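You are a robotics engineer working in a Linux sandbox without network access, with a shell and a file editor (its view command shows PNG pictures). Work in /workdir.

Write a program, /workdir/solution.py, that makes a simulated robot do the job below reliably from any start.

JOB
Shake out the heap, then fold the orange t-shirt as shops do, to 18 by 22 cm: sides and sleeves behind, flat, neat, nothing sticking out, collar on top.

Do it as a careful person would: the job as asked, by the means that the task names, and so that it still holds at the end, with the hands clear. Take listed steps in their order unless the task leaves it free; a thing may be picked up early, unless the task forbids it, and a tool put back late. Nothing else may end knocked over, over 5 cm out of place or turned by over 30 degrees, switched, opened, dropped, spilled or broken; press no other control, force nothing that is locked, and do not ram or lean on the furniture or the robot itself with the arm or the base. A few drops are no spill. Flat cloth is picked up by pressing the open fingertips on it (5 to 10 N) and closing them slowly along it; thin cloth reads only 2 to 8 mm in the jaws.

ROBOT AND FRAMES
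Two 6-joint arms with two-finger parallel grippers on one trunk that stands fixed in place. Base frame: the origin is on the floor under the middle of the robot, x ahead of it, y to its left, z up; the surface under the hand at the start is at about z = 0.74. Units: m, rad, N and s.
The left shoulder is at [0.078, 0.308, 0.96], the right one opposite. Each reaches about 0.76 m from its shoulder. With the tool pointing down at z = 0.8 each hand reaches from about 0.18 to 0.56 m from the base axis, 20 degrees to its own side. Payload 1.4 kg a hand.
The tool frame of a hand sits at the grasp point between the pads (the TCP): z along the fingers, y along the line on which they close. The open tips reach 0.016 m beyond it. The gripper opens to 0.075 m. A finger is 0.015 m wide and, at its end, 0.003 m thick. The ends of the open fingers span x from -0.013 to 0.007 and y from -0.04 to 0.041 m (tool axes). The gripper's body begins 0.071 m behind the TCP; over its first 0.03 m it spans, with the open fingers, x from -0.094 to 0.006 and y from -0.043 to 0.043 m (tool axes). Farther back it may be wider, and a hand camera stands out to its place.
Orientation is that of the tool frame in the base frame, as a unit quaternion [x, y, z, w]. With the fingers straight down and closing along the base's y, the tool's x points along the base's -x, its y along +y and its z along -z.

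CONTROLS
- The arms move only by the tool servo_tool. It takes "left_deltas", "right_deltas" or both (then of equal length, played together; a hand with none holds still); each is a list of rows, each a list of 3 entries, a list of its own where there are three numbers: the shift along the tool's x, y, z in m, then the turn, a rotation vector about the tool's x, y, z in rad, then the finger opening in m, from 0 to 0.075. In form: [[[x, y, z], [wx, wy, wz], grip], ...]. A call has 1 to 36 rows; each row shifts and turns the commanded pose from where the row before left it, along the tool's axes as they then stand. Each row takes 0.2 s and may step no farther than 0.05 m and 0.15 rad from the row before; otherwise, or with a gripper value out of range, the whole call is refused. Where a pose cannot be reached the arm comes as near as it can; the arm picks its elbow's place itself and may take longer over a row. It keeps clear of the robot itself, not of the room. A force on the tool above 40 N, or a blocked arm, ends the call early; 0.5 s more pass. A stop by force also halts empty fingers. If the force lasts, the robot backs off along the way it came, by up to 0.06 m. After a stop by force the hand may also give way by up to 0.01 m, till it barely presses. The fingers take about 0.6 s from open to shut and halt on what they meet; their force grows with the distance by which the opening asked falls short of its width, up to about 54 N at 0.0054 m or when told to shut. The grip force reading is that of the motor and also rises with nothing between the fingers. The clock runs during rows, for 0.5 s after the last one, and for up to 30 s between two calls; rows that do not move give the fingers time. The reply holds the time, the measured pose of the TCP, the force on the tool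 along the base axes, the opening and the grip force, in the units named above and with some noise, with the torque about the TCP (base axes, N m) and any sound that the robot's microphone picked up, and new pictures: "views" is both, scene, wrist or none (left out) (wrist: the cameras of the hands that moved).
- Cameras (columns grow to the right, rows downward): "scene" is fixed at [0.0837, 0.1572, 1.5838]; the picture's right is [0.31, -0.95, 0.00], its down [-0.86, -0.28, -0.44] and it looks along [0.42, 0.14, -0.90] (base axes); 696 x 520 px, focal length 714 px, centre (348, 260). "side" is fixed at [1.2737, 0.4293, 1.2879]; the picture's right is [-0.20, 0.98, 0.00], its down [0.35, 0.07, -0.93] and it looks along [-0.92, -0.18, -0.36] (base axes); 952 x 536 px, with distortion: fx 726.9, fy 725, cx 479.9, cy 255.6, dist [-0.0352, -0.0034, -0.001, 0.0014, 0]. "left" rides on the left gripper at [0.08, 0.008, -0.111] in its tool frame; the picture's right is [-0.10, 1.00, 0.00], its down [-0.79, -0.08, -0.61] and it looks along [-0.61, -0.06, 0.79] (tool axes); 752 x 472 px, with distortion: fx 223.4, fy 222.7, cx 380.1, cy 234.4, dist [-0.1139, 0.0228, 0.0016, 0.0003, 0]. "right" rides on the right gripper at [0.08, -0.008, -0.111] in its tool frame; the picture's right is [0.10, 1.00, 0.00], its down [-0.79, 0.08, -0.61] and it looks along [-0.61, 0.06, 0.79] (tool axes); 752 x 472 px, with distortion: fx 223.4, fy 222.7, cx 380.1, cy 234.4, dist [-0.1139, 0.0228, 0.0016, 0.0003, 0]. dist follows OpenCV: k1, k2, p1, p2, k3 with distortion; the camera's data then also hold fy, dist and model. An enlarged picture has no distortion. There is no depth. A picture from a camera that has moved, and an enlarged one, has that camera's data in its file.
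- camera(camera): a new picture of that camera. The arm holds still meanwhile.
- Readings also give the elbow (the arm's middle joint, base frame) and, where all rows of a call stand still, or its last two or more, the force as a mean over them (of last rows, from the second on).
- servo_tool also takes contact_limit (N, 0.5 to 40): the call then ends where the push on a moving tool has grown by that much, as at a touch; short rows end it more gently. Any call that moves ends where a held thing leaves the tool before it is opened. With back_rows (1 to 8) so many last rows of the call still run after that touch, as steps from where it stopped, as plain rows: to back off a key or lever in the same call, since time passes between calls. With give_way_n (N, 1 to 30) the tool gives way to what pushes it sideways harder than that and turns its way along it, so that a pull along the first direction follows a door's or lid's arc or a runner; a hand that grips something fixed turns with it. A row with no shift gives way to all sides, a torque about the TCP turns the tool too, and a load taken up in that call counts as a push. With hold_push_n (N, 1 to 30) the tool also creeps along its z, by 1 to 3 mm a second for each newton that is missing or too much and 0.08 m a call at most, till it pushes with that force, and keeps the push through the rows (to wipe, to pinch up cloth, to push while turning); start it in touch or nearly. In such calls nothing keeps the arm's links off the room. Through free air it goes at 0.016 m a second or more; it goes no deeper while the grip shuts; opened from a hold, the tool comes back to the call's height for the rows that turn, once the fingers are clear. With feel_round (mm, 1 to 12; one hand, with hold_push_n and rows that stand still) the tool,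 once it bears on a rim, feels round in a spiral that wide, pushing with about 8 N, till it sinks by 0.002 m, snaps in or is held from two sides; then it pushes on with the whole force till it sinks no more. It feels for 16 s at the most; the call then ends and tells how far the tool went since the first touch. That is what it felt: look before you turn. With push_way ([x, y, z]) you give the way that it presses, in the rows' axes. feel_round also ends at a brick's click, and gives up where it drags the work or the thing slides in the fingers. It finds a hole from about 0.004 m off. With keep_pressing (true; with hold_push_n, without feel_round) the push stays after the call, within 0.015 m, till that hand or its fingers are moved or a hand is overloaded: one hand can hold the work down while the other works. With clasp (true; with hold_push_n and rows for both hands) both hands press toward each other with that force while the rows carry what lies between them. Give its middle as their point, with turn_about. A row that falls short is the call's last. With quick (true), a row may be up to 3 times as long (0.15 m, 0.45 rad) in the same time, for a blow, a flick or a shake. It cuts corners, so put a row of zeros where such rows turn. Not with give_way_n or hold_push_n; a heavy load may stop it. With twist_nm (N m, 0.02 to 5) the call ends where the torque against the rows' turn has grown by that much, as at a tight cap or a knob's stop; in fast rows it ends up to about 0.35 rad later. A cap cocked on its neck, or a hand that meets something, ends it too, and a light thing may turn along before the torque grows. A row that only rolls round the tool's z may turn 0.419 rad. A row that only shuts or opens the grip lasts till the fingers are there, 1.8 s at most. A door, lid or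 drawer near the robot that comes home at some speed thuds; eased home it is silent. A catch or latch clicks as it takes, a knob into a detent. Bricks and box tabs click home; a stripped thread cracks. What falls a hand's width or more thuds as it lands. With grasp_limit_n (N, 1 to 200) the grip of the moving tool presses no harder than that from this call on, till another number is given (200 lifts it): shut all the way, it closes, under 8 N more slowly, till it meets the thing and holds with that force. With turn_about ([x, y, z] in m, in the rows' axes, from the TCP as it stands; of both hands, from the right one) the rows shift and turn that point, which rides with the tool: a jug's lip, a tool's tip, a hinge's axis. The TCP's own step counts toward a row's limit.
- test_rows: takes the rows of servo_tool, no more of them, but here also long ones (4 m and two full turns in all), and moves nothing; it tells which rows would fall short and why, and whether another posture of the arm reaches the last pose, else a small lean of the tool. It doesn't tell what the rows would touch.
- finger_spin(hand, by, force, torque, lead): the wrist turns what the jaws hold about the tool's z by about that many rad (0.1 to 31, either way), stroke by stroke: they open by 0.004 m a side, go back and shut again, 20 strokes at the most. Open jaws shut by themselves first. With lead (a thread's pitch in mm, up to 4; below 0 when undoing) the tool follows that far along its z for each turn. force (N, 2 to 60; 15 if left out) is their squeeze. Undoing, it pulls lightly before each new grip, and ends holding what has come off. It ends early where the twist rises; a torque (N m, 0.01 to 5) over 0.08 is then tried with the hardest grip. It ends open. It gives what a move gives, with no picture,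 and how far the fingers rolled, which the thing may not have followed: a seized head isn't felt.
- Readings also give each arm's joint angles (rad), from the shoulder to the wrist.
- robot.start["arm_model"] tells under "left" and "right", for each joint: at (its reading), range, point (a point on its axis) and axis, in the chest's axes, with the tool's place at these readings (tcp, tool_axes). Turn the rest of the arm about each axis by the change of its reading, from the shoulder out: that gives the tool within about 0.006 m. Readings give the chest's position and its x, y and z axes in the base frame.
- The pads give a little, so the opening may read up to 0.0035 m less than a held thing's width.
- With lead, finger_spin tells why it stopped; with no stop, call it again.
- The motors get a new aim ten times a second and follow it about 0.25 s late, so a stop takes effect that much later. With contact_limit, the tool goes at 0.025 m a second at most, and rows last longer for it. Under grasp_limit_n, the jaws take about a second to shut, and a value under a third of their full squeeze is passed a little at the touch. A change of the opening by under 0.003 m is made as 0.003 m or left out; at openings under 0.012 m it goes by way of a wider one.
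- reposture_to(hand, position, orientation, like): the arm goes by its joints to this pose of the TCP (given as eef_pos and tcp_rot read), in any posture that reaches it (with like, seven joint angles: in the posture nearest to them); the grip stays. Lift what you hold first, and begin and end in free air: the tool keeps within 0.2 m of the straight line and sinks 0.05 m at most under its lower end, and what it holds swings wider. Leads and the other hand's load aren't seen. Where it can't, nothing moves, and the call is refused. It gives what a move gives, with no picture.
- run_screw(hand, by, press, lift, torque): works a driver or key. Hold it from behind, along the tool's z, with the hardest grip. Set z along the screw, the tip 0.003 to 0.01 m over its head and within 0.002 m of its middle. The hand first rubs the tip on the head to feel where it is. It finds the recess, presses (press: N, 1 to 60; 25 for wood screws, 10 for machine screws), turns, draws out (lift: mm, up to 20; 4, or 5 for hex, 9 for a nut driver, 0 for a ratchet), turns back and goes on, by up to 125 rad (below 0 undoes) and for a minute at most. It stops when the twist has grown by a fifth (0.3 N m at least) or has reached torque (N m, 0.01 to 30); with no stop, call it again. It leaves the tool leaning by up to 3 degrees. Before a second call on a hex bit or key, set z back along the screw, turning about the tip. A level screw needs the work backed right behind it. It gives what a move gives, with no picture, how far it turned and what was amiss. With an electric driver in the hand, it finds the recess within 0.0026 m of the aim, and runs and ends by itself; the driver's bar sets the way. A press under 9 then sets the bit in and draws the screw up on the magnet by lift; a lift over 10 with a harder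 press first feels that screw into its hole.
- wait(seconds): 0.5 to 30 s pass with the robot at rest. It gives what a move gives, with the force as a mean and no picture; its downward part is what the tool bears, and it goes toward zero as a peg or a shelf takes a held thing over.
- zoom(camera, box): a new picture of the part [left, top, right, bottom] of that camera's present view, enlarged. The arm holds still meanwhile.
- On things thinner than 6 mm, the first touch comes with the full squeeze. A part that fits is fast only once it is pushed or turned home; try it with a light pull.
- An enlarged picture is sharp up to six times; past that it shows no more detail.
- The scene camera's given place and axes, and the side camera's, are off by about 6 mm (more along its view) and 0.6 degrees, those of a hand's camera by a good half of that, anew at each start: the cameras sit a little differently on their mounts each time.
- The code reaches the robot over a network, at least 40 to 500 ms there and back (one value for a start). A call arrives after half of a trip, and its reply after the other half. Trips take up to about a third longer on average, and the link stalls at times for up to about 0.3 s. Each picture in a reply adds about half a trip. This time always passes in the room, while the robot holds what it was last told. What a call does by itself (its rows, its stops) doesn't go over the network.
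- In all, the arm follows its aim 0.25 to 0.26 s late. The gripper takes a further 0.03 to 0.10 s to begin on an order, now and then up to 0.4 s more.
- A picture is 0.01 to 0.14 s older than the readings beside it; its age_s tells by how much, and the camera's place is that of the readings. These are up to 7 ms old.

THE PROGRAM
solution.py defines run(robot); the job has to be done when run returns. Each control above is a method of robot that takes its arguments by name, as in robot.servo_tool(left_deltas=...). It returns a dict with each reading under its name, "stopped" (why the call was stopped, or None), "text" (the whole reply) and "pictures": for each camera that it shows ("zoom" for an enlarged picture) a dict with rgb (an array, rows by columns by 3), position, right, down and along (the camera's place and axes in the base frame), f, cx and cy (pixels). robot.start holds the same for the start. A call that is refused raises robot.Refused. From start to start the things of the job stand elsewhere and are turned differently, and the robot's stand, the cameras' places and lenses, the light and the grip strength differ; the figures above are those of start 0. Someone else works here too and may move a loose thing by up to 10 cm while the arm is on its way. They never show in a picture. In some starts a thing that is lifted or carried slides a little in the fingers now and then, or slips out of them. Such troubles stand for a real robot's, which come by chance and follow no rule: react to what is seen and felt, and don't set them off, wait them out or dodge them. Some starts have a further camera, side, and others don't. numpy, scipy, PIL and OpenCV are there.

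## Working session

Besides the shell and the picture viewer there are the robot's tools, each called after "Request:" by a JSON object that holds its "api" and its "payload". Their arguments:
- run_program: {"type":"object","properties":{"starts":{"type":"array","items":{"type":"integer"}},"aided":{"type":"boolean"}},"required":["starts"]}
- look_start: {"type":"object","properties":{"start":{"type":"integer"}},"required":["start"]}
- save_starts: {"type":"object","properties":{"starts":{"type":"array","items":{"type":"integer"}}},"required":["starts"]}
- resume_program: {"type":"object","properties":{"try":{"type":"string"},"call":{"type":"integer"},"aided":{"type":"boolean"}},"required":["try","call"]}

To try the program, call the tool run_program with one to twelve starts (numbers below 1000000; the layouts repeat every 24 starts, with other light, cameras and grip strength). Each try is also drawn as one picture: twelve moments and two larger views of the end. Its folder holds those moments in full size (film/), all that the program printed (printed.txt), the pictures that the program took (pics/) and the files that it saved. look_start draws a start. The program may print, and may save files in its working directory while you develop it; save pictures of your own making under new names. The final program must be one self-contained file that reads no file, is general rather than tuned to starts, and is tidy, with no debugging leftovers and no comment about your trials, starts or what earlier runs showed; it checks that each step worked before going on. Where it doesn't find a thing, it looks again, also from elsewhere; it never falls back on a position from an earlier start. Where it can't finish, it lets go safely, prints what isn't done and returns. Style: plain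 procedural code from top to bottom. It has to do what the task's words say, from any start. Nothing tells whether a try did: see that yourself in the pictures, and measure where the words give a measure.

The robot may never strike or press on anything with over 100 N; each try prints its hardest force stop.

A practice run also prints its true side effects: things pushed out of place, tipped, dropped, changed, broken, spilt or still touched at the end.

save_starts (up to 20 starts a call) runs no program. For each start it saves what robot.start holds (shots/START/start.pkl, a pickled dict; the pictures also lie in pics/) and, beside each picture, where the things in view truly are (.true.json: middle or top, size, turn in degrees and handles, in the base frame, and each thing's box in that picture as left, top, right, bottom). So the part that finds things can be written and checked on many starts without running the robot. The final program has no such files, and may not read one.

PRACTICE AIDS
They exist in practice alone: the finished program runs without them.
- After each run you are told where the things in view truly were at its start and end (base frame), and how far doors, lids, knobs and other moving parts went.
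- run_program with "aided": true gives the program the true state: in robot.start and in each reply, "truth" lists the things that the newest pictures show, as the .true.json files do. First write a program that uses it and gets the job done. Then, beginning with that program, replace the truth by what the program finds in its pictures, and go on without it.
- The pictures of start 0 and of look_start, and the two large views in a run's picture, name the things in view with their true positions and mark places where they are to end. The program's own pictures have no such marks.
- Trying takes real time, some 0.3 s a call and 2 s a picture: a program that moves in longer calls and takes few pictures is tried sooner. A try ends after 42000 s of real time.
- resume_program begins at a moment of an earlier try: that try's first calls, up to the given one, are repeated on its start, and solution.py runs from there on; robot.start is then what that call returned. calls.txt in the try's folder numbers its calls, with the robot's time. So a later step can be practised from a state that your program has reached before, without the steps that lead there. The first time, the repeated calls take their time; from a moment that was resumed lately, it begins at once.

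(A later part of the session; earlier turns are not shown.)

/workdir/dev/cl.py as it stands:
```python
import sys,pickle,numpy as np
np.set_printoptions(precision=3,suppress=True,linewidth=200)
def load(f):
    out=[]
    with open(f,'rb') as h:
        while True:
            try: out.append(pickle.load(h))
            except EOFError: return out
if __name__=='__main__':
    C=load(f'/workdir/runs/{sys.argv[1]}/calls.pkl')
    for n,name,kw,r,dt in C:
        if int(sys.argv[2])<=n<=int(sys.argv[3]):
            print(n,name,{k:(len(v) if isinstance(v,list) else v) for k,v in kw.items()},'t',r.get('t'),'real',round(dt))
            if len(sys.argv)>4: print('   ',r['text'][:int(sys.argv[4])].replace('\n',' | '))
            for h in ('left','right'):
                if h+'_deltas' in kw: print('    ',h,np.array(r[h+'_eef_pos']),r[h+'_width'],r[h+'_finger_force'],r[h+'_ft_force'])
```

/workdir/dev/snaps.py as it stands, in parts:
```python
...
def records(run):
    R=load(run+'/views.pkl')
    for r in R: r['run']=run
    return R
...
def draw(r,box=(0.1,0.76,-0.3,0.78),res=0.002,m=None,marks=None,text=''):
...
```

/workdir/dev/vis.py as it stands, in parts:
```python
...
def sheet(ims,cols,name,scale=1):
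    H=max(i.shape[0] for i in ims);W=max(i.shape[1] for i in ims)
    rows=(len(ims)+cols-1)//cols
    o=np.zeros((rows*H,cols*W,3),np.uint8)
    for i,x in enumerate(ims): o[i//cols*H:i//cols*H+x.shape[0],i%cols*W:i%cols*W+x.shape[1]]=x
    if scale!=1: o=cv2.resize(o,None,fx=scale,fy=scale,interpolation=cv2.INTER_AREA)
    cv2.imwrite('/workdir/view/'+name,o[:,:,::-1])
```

View /workdir/view/a.png

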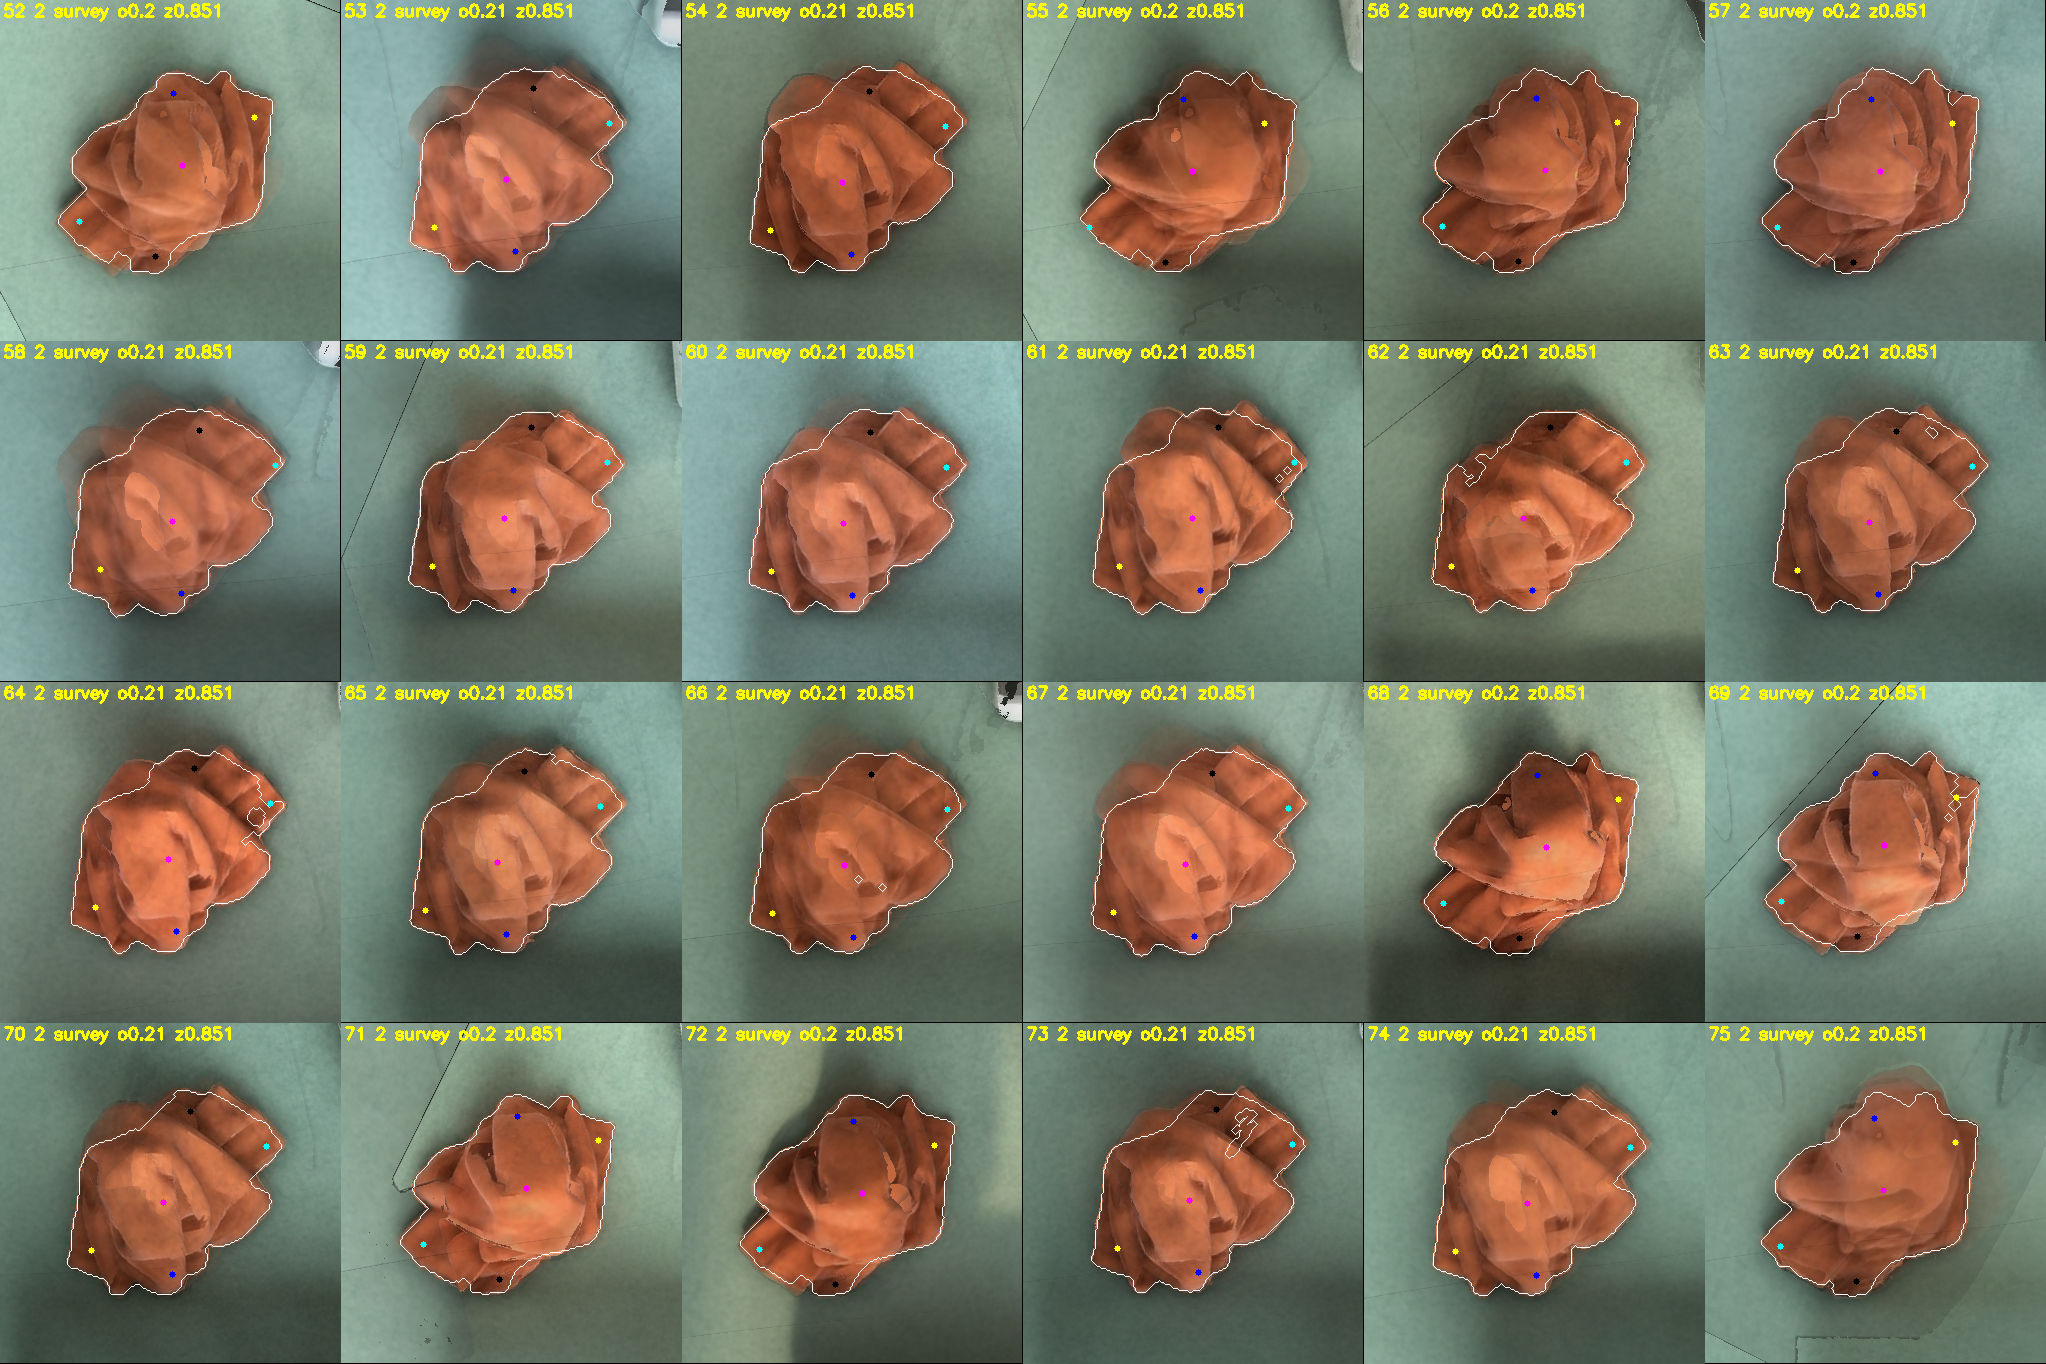

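```bash
cd /workdir/runs; grep -h -E "\] pair \[" 01[45]_start*/log.txt | head -3; grep -E "\] pair \[" 01[45]_start*/log.txt | sed -E 's/\/log.txt//; s/ top.*//' | awk '{print}' | grep -E "\[\((0|1), 0.0[0-5][0-9]*\), \((0|1), 0.0[0-5]|\[\((2|3), 0.0[0-9]*\), \((2|3), 0.0" | cut -c1-200; cat 015_start69/log.txt | cut -c1-220 | head -120
```

```text
[22 t54.7] pair [(3, 0.021), (1, 0.03)] 0.4883 [0.325 0.104] [ 0.304 -0.139] len 0.2437 [ 0.296 -0.079] False open 0.38 top 0.865 [ 0.364  0.01   0.748  0.482 -0.162  0.856  0.309 -0.112  0.746  0.475  0.292  0.849  0.357  0.141  0.743]
[39 t90.3] pair [(3, 0.03), (2, 0.083)] 0.4286 [0.216 0.117] [ 0.257 -0.232] len 0.3508 [0.214 0.114] False open 0.54 top 0.861 [ 0.218  0.117  0.742  0.3   -0.163  0.745  0.469 -0.206  0.796  0.466  0.261  0.838  0.411  0.035  0.742]
[77 t175.9] pair [(3, 0.018), (1, 0.03)] 0.4141 [0.289 0.132] [ 0.314 -0.108] len 0.2409 [0.286 0.038] False open 0.43 top 0.856 [ 0.313  0.016  0.749  0.476 -0.14   0.837  0.32  -0.083  0.745  0.469  0.249  0.847  0.322  0.167  0.742]
014_start52:[39 t90.3] pair [(3, 0.03), (2, 0.083)] 0.4286 [0.216 0.117] [ 0.257 -0.232] len 0.3508 [0.214 0.114] False open 0.54
014_start54:[120 t283.7] pair [(2, 0.034), (3, 0.05)] 0.4073 [0.277 0.189] [ 0.263 -0.108] len 0.2971 [0.254 0.006] False open 0.51
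014_start55:[86 t219.4] pair [(2, 0.05), (3, 0.065)] 0.4121 [0.298 0.238] [ 0.252 -0.052] len 0.294 [ 0.252 -0.047] False open 0.52
014_start56:[23 t55.1] pair [(3, 0.019), (2, 0.016)] 0.5083 [0.254 0.218] [ 0.234 -0.075] len 0.2935 [ 0.232 -0.067] True open 0.62
014_start57:[23 t77.9] pair [(2, 0.02), (3, 0.023)] 0.5106 [0.247 0.193] [ 0.246 -0.107] len 0.3 [0.242 0.022] False open 0.58
014_start58:[90 t217.3] pair [(2, 0.033), (3, 0.062)] 0.4344 [0.285 0.149] [ 0.316 -0.166] len 0.3167 [0.284 0.136] False open 0.43
014_start59:[62 t160.2] pair [(3, 0.026), (2, 0.024)] 0.4789 [0.244 0.185] [ 0.23  -0.105] len 0.2899 [ 0.228 -0.098] False open 0.55
014_start60:[75 t193.1] pair [(3, 0.006), (2, 0.044)] 0.4648 [0.261 0.149] [ 0.301 -0.147] len 0.2991 [0.258 0.126] False open 0.48
014_start62:[44 t105.6] pair [(3, 0.017), (2, 0.019)] 0.4582 [0.278 0.197] [ 0.263 -0.091] len 0.2884 [ 0.262 -0.072] False open 0.55
014_start63:[40 t100.9] pair [(3, 0.019), (2, 0.017)] 0.4835 [0.26  0.209] [ 0.237 -0.091] len 0.3009 [ 0.236 -0.076] False open 0.56
015_start64:[23 t54.9] pair [(3, 0.025), (2, 0.017)] 0.4643 [0.256 0.269] [ 0.249 -0.029] len 0.2981 open 0.52
015_start68:[63 t167.1] pair [(0, 0.052), (1, 0.037)] 0.3356 [0.299 0.24 ] [0.3   0.226] len 0.0141 open 0.22
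015_start69:[22 t57.3] pair [(2, 0.029), (3, 0.018)] 0.488 [0.26  0.253] [ 0.244 -0.037] len 0.29 open 0.54
015_start71:[61 t144.8] pair [(3, 0.022), (2, 0.021)] 0.4818 [0.255 0.272] [ 0.238 -0.03 ] len 0.3016 open 0.53
[0 t0] {'twist': 0.5, 'along': 0, 'lhead': 1.4, 'shorten': 0.012, 'aside': 0.005, 'landing': 0.05, 'arch': 0.17}
[2 t5.0] survey [488, 430, 358, 399, 537, 396, 350] {'left': array([-0.284, -0.143], dtype=float32), 'right': array([-0.297, -0.024], dtype=float32), 'scene': array([-0.29 , -0.109], dtype=float32)}
[4 t12.9] heap [0.417 0.255] 0.0064
[9 t24.7] heap look [0, 80, 95] area 0.0469 open 0.32 top 0.792 [0.402 0.202 0.753 0.335 0.163 0.768 0.244 0.348 0.741 0.416 0.271 0.741 0.338 0.294 0.751]
[10 t27.2]   pinch left [0.236 0.348] moved [-1.2 -0.8] agreed 59.0 shift [ 5.291 -0.811 -0.902]
[11 t30.4]   closed left bite 0.034 -0.004 head 28 tilt 0.28 off 0 lag [-1.723 -1.615 13.68 ] 12.2 w 0.0021 56.9
[15 t43.0] tail2 look [0, 79] area 0.0487 open 0.33 top 0.852 [0.329 0.062 0.758 0.301 0.193 0.749 0.342 0.462 0.838 0.379 0.034 0.749 0.406 0.28  0.742]
[16 t45.1]   pinch right [0.368 0.026] moved [5.2 0.4] agreed 89.0 shift [ 1.584  1.621 -5.871]
[17 t48.1]   closed right bite 0.034 -0.004 head 19 tilt 0.04 off 0 lag [ 0.588  4.286 15.528] 5.5 w 0.002 56.8
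[18 t51.2]   stretch 0.4351 0.4307
[19 t52.0]   stretch 0.4671 0.4617
[20 t52.9]   stretch 0.4991 0.488
[21 t54.4] spread False 0.488
[22 t57.3] pair [(2, 0.029), (3, 0.018)] 0.488 [0.26  0.253] [ 0.244 -0.037] len 0.29 open 0.54 top 0.865 [ 0.249 -0.044  0.754  0.267  0.251  0.742  0.467  0.336  0.847  0.465 -0.121  0.855  0.483  0.106  0.771]
[22 t57.3]   -> right [ 0.244 -0.037] False
[24 t61.6]   pinch right [ 0.244 -0.037] moved [32.4 -4.8] agreed 24.0 shift [ 6.448 -1.834 -5.255]
[25 t73.1]   closed right bite 0.03 -0.002 head 128 tilt 0.04 off 0 lag [1.947 0.215 7.947] 4.0 w 0.0 20.9
[27 t76.0]   pinch right [ 0.276 -0.042] moved [ 1.6 -0.8] agreed 27.0 shift [ 2.922 -0.855 -1.372]
[28 t79.1]   closed right bite 0.038 -0.002 head 128 tilt 0.04 off 0 lag [ 3.247  1.858 11.268] 6.3 w 0.002 57.0
[29 t81.9]   stretch 0.4297 0.4273
[30 t82.8]   stretch 0.4617 0.4567
[31 t83.7]   stretch 0.4937 0.4871
[32 t84.5]   stretch 0.5257 0.5137
[33 t86.1] spread False 0.5137
[34 t89.0] pair [(2, 0.027), (0, 0.018)] 0.5137 [0.334 0.191] [ 0.32  -0.025] len 0.2161 open 0.35 top 0.869 [ 0.456 -0.136  0.853  0.371  0.078  0.753  0.471  0.35   0.85   0.34  -0.011  0.741  0.386  0.216  0.741]
[34 t89.0]   -> left [0.322 0.148] True
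[36 t93.5]   pinch left [0.322 0.148] moved [ 5.999 -0.083] agreed 84.0 shift [ 1.1   -3.551  6.232]
[37 t96.8]   closed left bite 0.03 0.006 head 89 tilt 0.12 off 0 lag [18.576 -9.216 14.718] 7.9 w 0.0028 43.4
[38 t102.5]   stretch 0.32 0.3192
[39 t103.6]   stretch 0.352 0.349
[40 t104.5]   stretch 0.384 0.373
[41 t106.0] spread True 0.373
[41 t106.0] place [0.305 0.16 ] 89.9544 0.0001
[42 t112.0] laid 0.367 [('left', array([0.221, 0.539, 0.769]), 0.0028), ('right', array([0.23 , 0.182, 0.772]), 0.002)]
[44 t115.5] flat look [0, 63, 116] area 0.1022 open 0.75 top 0.776 [0.212 0.188 0.754 0.449 0.203 0.76  0.532 0.525 0.746 0.3   0.463 0.741 0.279 0.586 0.742]
[44 t115.5]   print scene 102 265
[44 t115.5]   print right 139 0
[44 t115.5]   print left 229 63
[44 t115.5] fit 0.0049 [0.3   0.177] 91 face_up True true 1.0
[44 t115.5]   profile [-0.005  0.416] [-0.086 -0.091 -0.098 -0.106 -0.107 -0.091  0.012  0.15   0.153  0.158  0.16   0.184  0.227  0.21 ]
[45 t118.4]   pinch left [0.362 0.591] moved [0.557 1.011] agreed 24.0 shift [ 1.793 -0.008 -1.026]
[45 t118.4]   pinch right [0.379 0.18 ] moved [-0.018  1.945] agreed 65.0 shift [ 4.996  0.61  -4.823]
[46 t121.8]   closed left bite 0.028 0.009 head -29 tilt 0.04 off 3 lag [-0.486  0.155 18.512] 5.9 w 0.002 56.9
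[46 t121.8]   closed right bite 0.028 0.009 head 8 tilt 0.6 off 7 lag [ 8.923 13.233 24.105] 3.3 w 0.002 43.6
[47 t124.5]   stretch 0.3807 0.3809
[48 t125.4]   stretch 0.4127 0.4067
[49 t126.3]   stretch 0.4447 0.4267
[50 t127.7] place [0.345 0.16 ] 89.9544 0.0001
[51 t133.2] laid 0.4207 [('left', array([0.265, 0.592, 0.765]), 0.0018), ('right', array([0.266, 0.183, 0.771]), 0.002)]
[53 t137.0] flat look [0, 69, 117] area 0.0918 open 0.64 top 0.772 [0.434 0.201 0.742 0.312 0.209 0.756 0.409 0.529 0.75  0.55  0.487 0.744 0.324 0.588 0.744]
[53 t137.0]   print scene 0 0
[53 t137.0]   print right 0 0
[53 t137.0]   print left 0 0
[53 t137.0] fit 0.0057 [0.293 0.174] 85 face_up False true -1.0
[53 t137.0]   profile [-0.001  0.425] [-0.043 -0.052 -0.057 -0.059 -0.062 -0.064 -0.016  0.145  0.16   0.152  0.149  0.192  0.237  0.191]
[54 t139.9]   pinch left [0.557 0.476] moved [-2.   1.2] agreed 71.0 shift [-1.299  0.158  2.734]
[55 t143.1]   closed left bite 0.03 0.006 head 87 tilt 0.12 off 0 lag [ 2.277  1.576 22.107] 6.7 w 0.0024 57.1
[56 t146.2]   over [('left', array([0.341, 0.472, 0.768]), array([1.454, 2.513, 2.649]), 0.0024)]
[58 t149.8] far look [0, 81] area 0.0767 open 0.53 top 0.772 [0.434 0.201 0.742 0.312 0.209 0.756 0.415 0.525 0.748 0.33  0.477 0.757 0.334 0.587 0.743]
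[58 t149.8]   profile [-0.002  0.416] [-0.102 -0.106 -0.103 -0.102 -0.098 -0.095 -0.043  0.096  0.106  0.103  0.098  0.088  0.091  0.087]
[58 t149.8] strip [0.354 0.174] 91 0.4194
[59 t152.3]   pinch left [0.442 0.185] moved [ 4.8 -7.2] agreed 77.0 shift [0.775 0.728 4.629]
[59 t152.3]   pinch right [0.256 0.184] moved [13.6 -8.8] agreed 15.0 shift [ 4.777 -1.365 -9.242]
[60 t155.8]   closed left bite 0.028 0.009 head -89 tilt 0.52 off 0 lag [ 1.096 -2.825 18.385] 11.1 w 0.0024 56.5
[60 t155.8]   closed right bite 0.028 0.009 head 91 tilt 0.52 off 0 lag [ 7.638 14.489 22.478] 3.9 w 0.0025 57.6
[60 t155.8] goal [ 0.325 -0.16 ]
[63 t162.6] drag look [0, 78, 85] area 0.0791 open 0.54 top 0.772 [ 0.415 -0.131  0.742  0.281 -0.13   0.759  0.378  0.201  0.749  0.297  0.145  0.757  0.292  0.256  0.743]
[63 t162.6]   profile [-0.003  0.417] [-0.085 -0.103 -0.101 -0.098 -0.094 -0.091 -0.086  0.098  0.106  0.107  0.096  0.091  0.09   0.083]
[63 t162.6] strip [ 0.328 -0.15 ] 93 0.417
[64 t165.6]   pinch left [0.387 0.244] moved [-4.  2.] agreed 57.0 shift [ 1.498 -0.55   5.09 ]
[64 t165.6]   pinch right [0.222 0.26 ] moved [-8.  32.8] agreed 0.0 shift [ 1.433 -0.02   0.   ]
[64 t165.6] SETBACK the hands can't reach the cloth
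[69 t175.5] setback look [0, 60, 92] area 0.0793 open 0.54 top 0.772 [ 0.415 -0.131  0.742  0.281 -0.13   0.759  0.378  0.201  0.749  0.297  0.145  0.757  0.292  0.256  0.743]
[70 t178.2]   pinch left [0.238 0.271] moved [-1.6  2.4] agreed 69.0 shift [ 3.067 -3.92  -0.643]
[71 t181.2]   closed left bite 0.034 -0.004 head 12 tilt 0.28 off 0 lag [-0.749 -7.821 14.632] 13.1 w 0.0027 56.9
[75 t193.5] tail2 look [0, 102] area 0.0455 open 0.35 top 0.86 [0.358 0.084 0.745 0.324 0.157 0.754 0.386 0.36  0.788 0.363 0.268 0.748 0.366 0.476 0.788]
[76 t195.8]   pinch right [0.361 0.079] moved [4.8 0. ] agreed 101.0 shift [ 3.412  0.355 -7.14 ]
[77 t198.8]   closed right bite 0.034 -0.004 head 0 tilt 0.12 off 0 lag [ 2.75   6.768 18.706] 6.5 w 0.0022 56.4
[78 t202.1]   stretch 0.3795 0.3764
[79 t203.0]   stretch 0.4115 0.4071
[80 t203.8]   stretch 0.4435 0.4363
[81 t204.7]   stretch 0.4755 0.4595
[82 t206.3] spread False 0.4595
[83 t209.1] pair [(4, 0.082), (0, 0.029)] 0.4595 [0.382 0.181] [0.312 0.023] len 0.1728 open 0.3 top 0.867 [ 0.468 -0.118  0.84   0.32   0.023  0.742  0.484  0.177  0.845  0.369  0.104  0.745  0.475  0.307  0.791]
[83 t209.1]   -> left [0.382 0.182] True
[85 t213.5]   pinch left [0.382 0.182] moved [13.923 -6.173] agreed 69.0 shift [ 0.945 -2.643  5.069]
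[86 t216.5]   closed left bite 0.03 0.006 head 66 tilt 0.04 off 0 lag [ 9.792 -7.092 20.246] 11.2 w 0.0029 56.5
[87 t221.6]   stretch 0.32 0.3175
[88 t222.7]   stretch 0.352 0.3437
[89 t223.6]   stretch 0.384 0.3659
[90 t225.0] spread True 0.3659
[90 t225.0] place [0.305 0.16 ] 89.9544 0.0001
[91 t231.1] laid 0.3599 [('left', array([0.22 , 0.529, 0.767]), 0.0027), ('right', array([0.23 , 0.183, 0.773]), 0.002)]
[93 t234.8] flat look [0, 72, 84] area 0.0867 open 0.61 top 0.775 [0.227 0.184 0.742 0.297 0.414 0.742 0.236 0.478 0.761 0.446 0.262 0.745 0.45  0.505 0.746]
[93 t234.8]   print scene 0 0
[93 t234.8]   print right 0 0
[93 t234.8]   print left 0 0
[93 t234.8] fit 0.0177 [0.318 0.245] 87 face_up False true -1.0
[93 t234.8]   profile [-0.069  0.321] [-0.128 -0.137 -0.137 -0.138 -0.139 -0.14  -0.086 -0.086  0.143  0.153  0.162  0.161  0.156  0.116]
[93 t234.8] SETBACK the shirt doesn't come to lie flat
```

```bash
cd /workdir/dev; python - <<'E'
import glob,re
from snaps import *
from vis import sheet
ims=[]
for run,ns in (('015_start69',(22,34,44,53,58,63)),('015_start64',(23,35,45,52,53,54)),('015_start71',(61,71,72,73,74,80,81,82,83))):
    for r in records('/workdir/runs/'+run):
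        if r['n'] in ns and 'look' in r['tag']: ims.append(draw(r,(0.1,0.66,-0.25,0.72),0.0015))
sheet(ims,3,'a.png',1)
E
```

```text
(no output)
```

View /workdir/view/a.png

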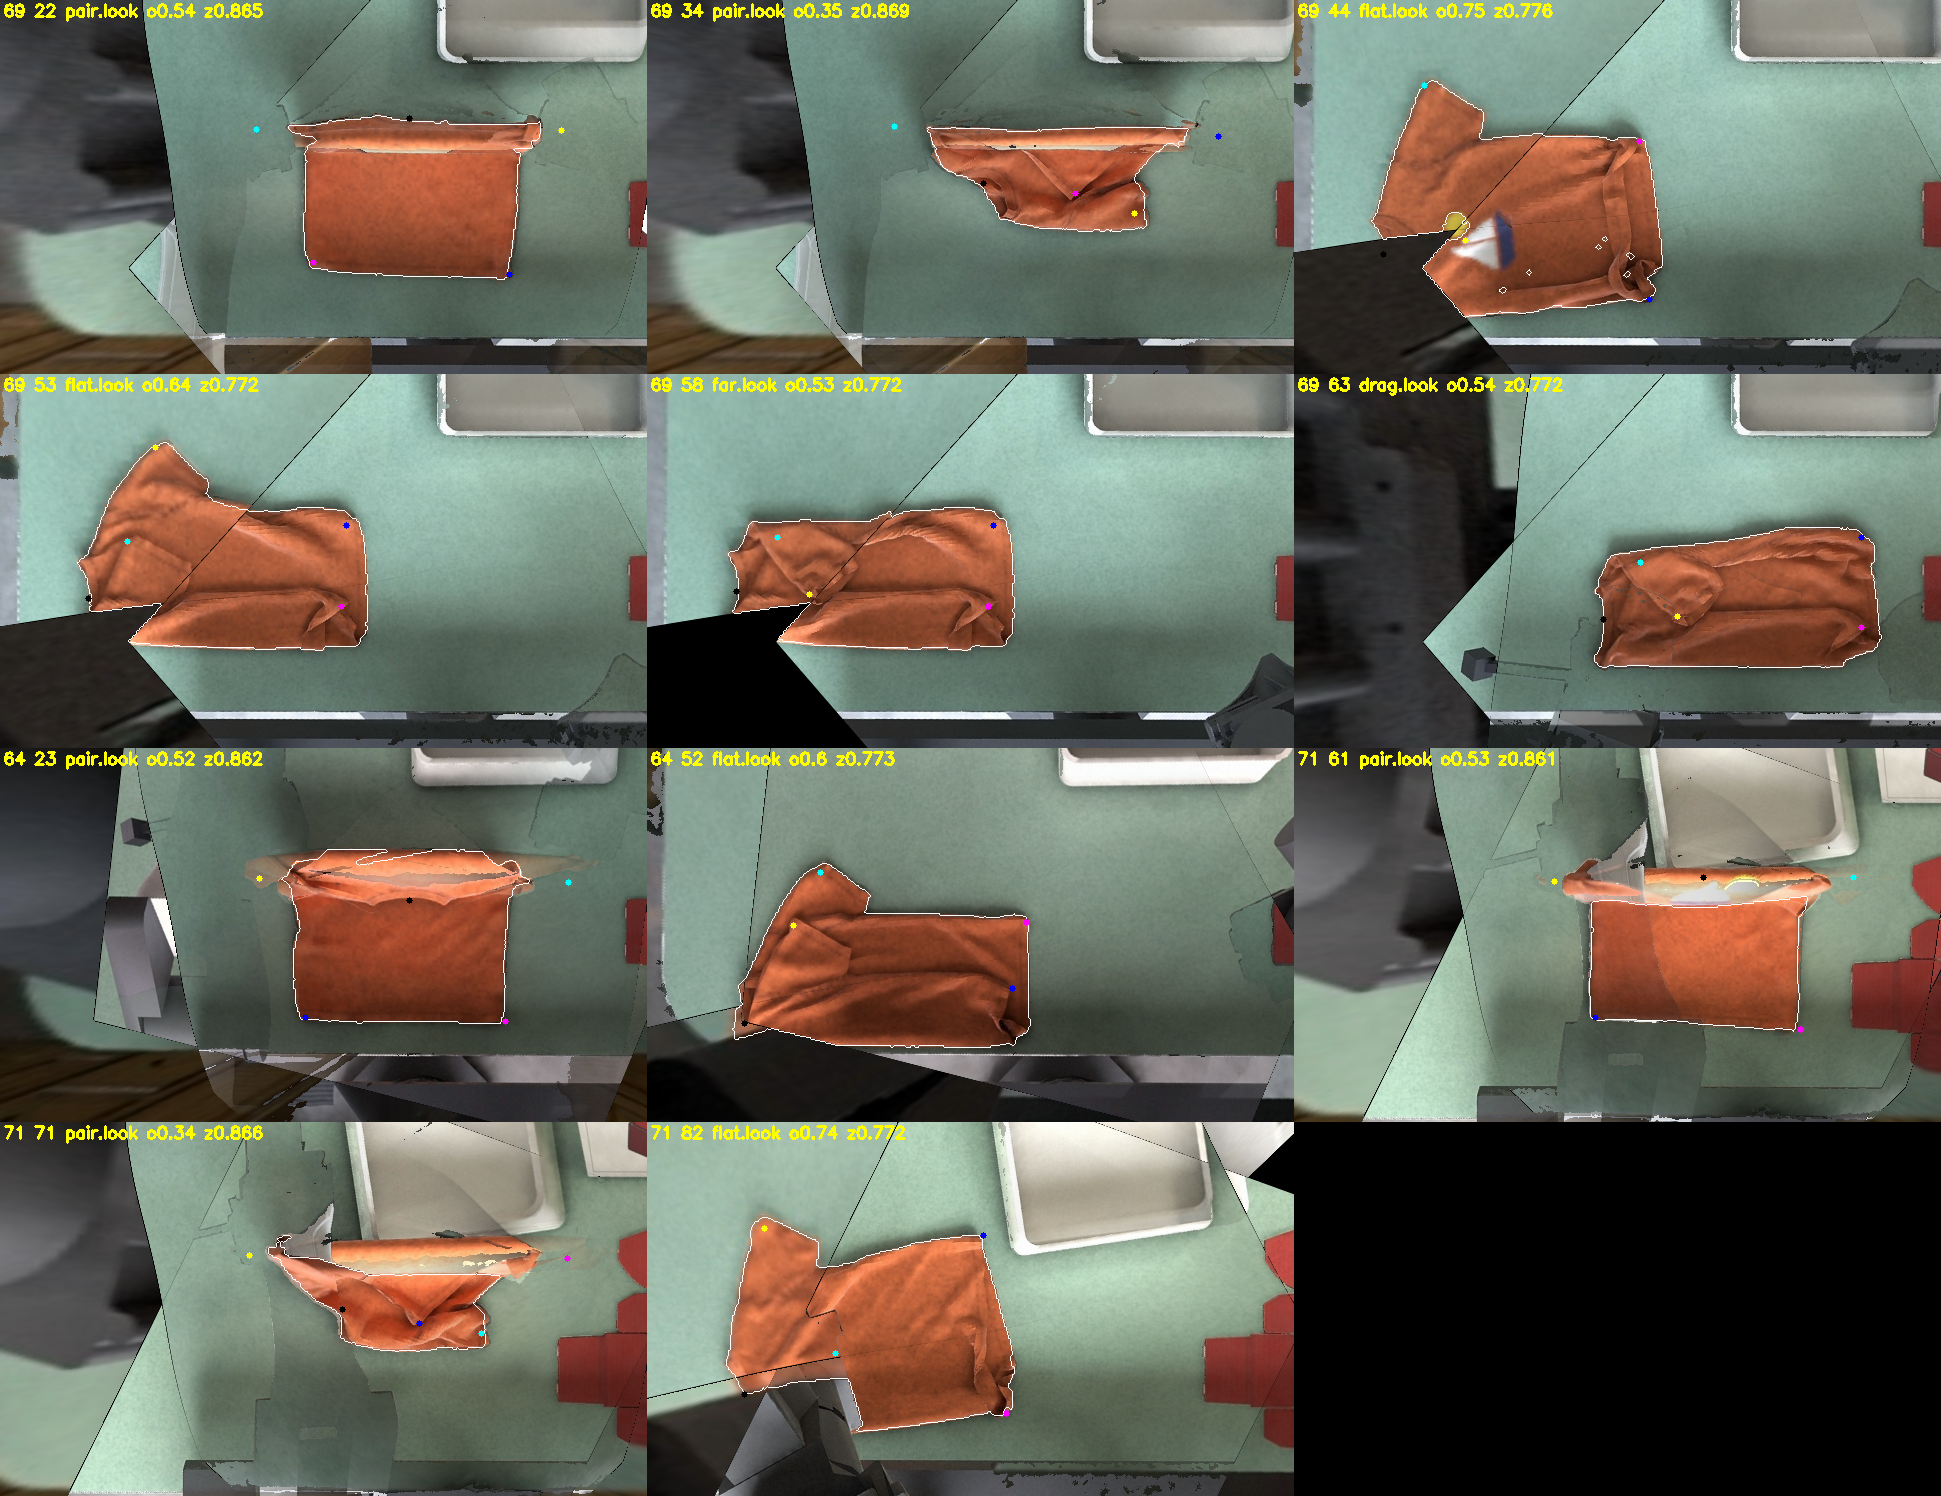

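```bash
cd /workdir/dev; cp job.py job15.py; cp hands.py hands15.py; cp core.py core15.py; python - <<'E'
import json,glob,numpy as np
rows=[]
for k in range(24):
    T=[]
    for f in glob.glob(f'/workdir/shots/{k}/pics/*.true.json'): T+=json.load(open(f))['things']
    g=lambda n:[t for t in T if n in t['name']]
    b=g('basin')[0]; a=np.radians(b['yaw']); A=np.array([[np.cos(a),np.sin(a)],[-np.sin(a),np.cos(a)]])
    C=np.array(b['centre'][:2])+np.array([[sx*b['size'][0]/2,sy*b['size'][1]/2] for sx in(-1,1) for sy in(-1,1)])@A
    nl=C[np.argmax(C@[-1,1])]; nr=C[np.argmax(C@[-1,-1])]
    m=[t['handles'][0] for t in g('mailer') if 'handles' in t]; m=np.array(m); mm=m[m[:,1].argmax()] if len(m) else None
    print(k,np.round(g('shirt')[0]['centre'][:2],2),'basin NL',np.round(nl,3),'NR',np.round(nr,3),'mailer',mm)
E
grep -n "fell short" -B6 /workdir/runs/015_start71/log.txt | cut -c1-250 | head -30
```

```text
0 [0.42 0.35] basin NL [0.529 0.166] NR [ 0.539 -0.144] mailer [ 0.34  -0.134  0.741]
1 [0.37 0.27] basin NL [0.521 0.103] NR [ 0.494 -0.206] mailer [ 0.29  -0.234  0.741]
2 [0.37 0.37] basin NL [0.463 0.149] NR [ 0.522 -0.155] mailer [ 0.29  -0.134  0.741]
3 [0.37 0.35] basin NL [0.489 0.176] NR [ 0.511 -0.133] mailer [ 0.29  -0.134  0.741]
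11-[19 t52.4]   stretch 0.4244 0.4161
12-[20 t53.3]   stretch 0.4564 0.4396
13-[21 t54.8] spread False 0.4396
14-[22 t57.6] pair [(3, 0.021), (1, 0.133)] 0.4396 [0.324 0.101] [ 0.389 -0.102] len 0.2126 open 0.29 top 0.868 [ 0.323  0.091  0.742  0.472 -0.135  0.741  0.389 -0.108  0.741  0.455  0.328  0.851  0.393  0.151  0.742]
15-[22 t57.6]   -> left [0.338 0.068] True
16-[24 t59.6] SHORT 
17:[24 t61.1] SETBACK a hand fell short of its aimTraceback (most recent call last):
  File "<stdin>", line 7, in <module>
IndexError: list index out of range
```

```bash
cd /workdir/dev; python - <<'E'
import json,glob,numpy as np
rows=[]
for k in range(24):
    T=[]
    for f in glob.glob(f'/workdir/shots/{k}/pics/*.true.json'): T+=json.load(open(f))['things']
    g=lambda n:[t for t in T if n in t['name']]
    names=sorted({t['name'] for t in T if 'mailer' not in t['name']})
    s=''
    for b in g('basin')[:1]:
        a=np.radians(b['yaw']); A=np.array([[np.cos(a),np.sin(a)],[-np.sin(a),np.cos(a)]])
        C=np.array(b['centre'][:2])+np.array([[sx*b['size'][0]/2,sy*b['size'][1]/2] for sx in(-1,1) for sy in(-1,1)])@A
        s=f"basin NL {np.round(C[np.argmax(C@[-1,1])],3)} NR {np.round(C[np.argmax(C@[-1,-1])],3)}"
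    m=np.array([t['handles'][0] for t in g('mailer') if 'handles' in t]); mm=m[m[:,1].argmax()] if len(m) else None
    print(k,np.round(g('shirt')[0]['centre'][:2],2),s,'mailer',mm,names if not s else '')
E
python cl.py 015_start71 23 24 700
```

```text
0 [0.42 0.35] basin NL [0.529 0.166] NR [ 0.539 -0.144] mailer [ 0.34  -0.134  0.741] 
1 [0.37 0.27] basin NL [0.521 0.103] NR [ 0.494 -0.206] mailer [ 0.29  -0.234  0.741] 
2 [0.37 0.37] basin NL [0.463 0.149] NR [ 0.522 -0.155] mailer [ 0.29  -0.134  0.741] 
3 [0.37 0.35] basin NL [0.489 0.176] NR [ 0.511 -0.133] mailer [ 0.29  -0.134  0.741] 
4 [0.37 0.4 ]  mailer [ 0.371 -0.173  0.741] ['orange t-shirt']
5 [0.37 0.37] basin NL [0.498 0.226] NR [ 0.488 -0.084] mailer [ 0.29  -0.134  0.741] 
6 [0.37 0.32] basin NL [0.472 0.133] NR [ 0.51  -0.174] mailer [ 0.29  -0.184  0.741] 
7 [0.37 0.4 ] basin NL [0.465 0.248] NR [ 0.519 -0.057] mailer [ 0.29  -0.084  0.741] 
8 [0.42 0.3 ] basin NL [0.54  0.142] NR [ 0.524 -0.168] mailer [ 0.34  -0.184  0.741] 
9 [0.37 0.3 ] basin NL [0.519 0.128] NR [ 0.492 -0.181] mailer [ 0.29  -0.184  0.741] 
10 [0.37 0.37] basin NL [0.52  0.228] NR [ 0.477 -0.079] mailer [ 0.29  -0.134  0.741] 
11 [0.37 0.32]  mailer [ 0.29  -0.184  0.741] ['leaflet', 'orange t-shirt']
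12 [0.37 0.32] basin NL [0.437 0.096] NR [ 0.517 -0.204] mailer [ 0.29  -0.184  0.741] 
13 [0.47 0.27]  mailer [ 0.39  -0.234  0.741] ['orange t-shirt']
14 [0.42 0.27] basin NL [0.531 0.095] NR [ 0.521 -0.215] mailer [ 0.34  -0.234  0.741] 
15 [0.37 0.32] basin NL [0.467 0.133] NR [ 0.467 -0.177] mailer [ 0.29  -0.184  0.741] 
16 [0.47 0.27]  mailer [ 0.39  -0.234  0.741] ['orange t-shirt']
17 [0.37 0.32] basin NL [0.482 0.13 ] NR [ 0.515 -0.179] mailer [ 0.29  -0.184  0.741] 
18 [0.37 0.32] basin NL [0.506 0.173] NR [ 0.516 -0.137] mailer [ 0.29  -0.184  0.741] 
19 [0.37 0.32] basin NL [0.444 0.121] NR [ 0.509 -0.183] mailer [ 0.29  -0.184  0.741] 
20 [0.37 0.25] basin NL [0.485 0.081] NR [ 0.507 -0.228] mailer [ 0.29  -0.234  0.741] 
21 [0.42 0.25]  mailer [ 0.34  -0.234  0.741] ['orange t-shirt']
22 [0.37 0.27] basin NL [0.448 0.075] NR [ 0.523 -0.225] mailer [ 0.29  -0.234  0.741] 
23 [0.37 0.35] basin NL [0.455 0.173] NR [ 0.504 -0.133] mailer [ 0.29  -0.134  0.741] 
23 servo_tool {'views': 'none', 'left_deltas': 3} t 59.6 real 70
    t: 59.6 | left_eef_pos: [0.4586, 0.3269, 0.927] | left_tcp_rot: [0.605, 0.796, -0.006, 0.0] | left_ft_force: [1.2, 0.4, -0.6] | left_wrist_torque: [-0.07, -0.05, -0.01] | left_width: 0.0399 | left_finger_force: 0.0 | left_joint angles: [0.033, 0.562, 0.0, 1.311, 1.276, 1.56, -1.267] | left_elbow: [0.2211, 0.295, 1.1831] | right_eef_pos: [0.4583, -0.1042, 0.8693] | right_tcp_rot: [-0.602, 0.798, 0.004, 0.009] | right_ft_force: [-1.1, -0.5, -1.8] | right_wrist_torque: [0.04, -0.04, -0.05] | right_width: 0.0026 | right_finger_force: 54.1 | right_joint angles: [0.522, 0.853, 0.0, 1.049, 1.222, 1.56, -0.771] | right_elbow: [0.2499, -0.191, 1.1341] | left joints allow a turn about the tool's z of: [0.698, -3.491] | chest position: [
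     left [0.459 0.327 0.927] 0.0399 0.0 [1.2, 0.4, -0.6]
24 servo_tool {'views': 'wrist', 'quick': True, 'left_deltas': 7} t 61.1 real 54
    t: 61.1 | left_eef_pos: [0.3536, 0.0835, 0.8921] | left_tcp_rot: [0.611, 0.791, 0.015, -0.017] | left_ft_force: [-3.0, 3.8, -1.3] | left_wrist_torque: [-0.05, -0.01, -0.04] | left_width: 0.037 | left_finger_force: 0.0 | left_joint angles: [0.717, 0.567, 0.0, 1.454, 1.157, 1.599, -0.599] | left_elbow: [0.1821, 0.1942, 1.1832] | left hand out of reach, approached as far as the arm can: row 4 (row 4: the arm would meet the other arm; short by 0.012 m and 0.0 rad) | right_eef_pos: [0.4586, -0.1053, 0.8695] | right_tcp_rot: [-0.602, 0.799, 0.004, 0.009] | right_ft_force: [0.5, 1.6, -0.2] | right_wrist_torque: [0.05, -0.02, -0.08] | right_width: 0.0026 | right_finger_force: 53.7 | right_joint angles: [0.52, 0.855, 0.0, 1.045, 1.
     left [0.354 0.084 0.892] 0.037 0.0 [-3.0, 3.8, -1.3]
```

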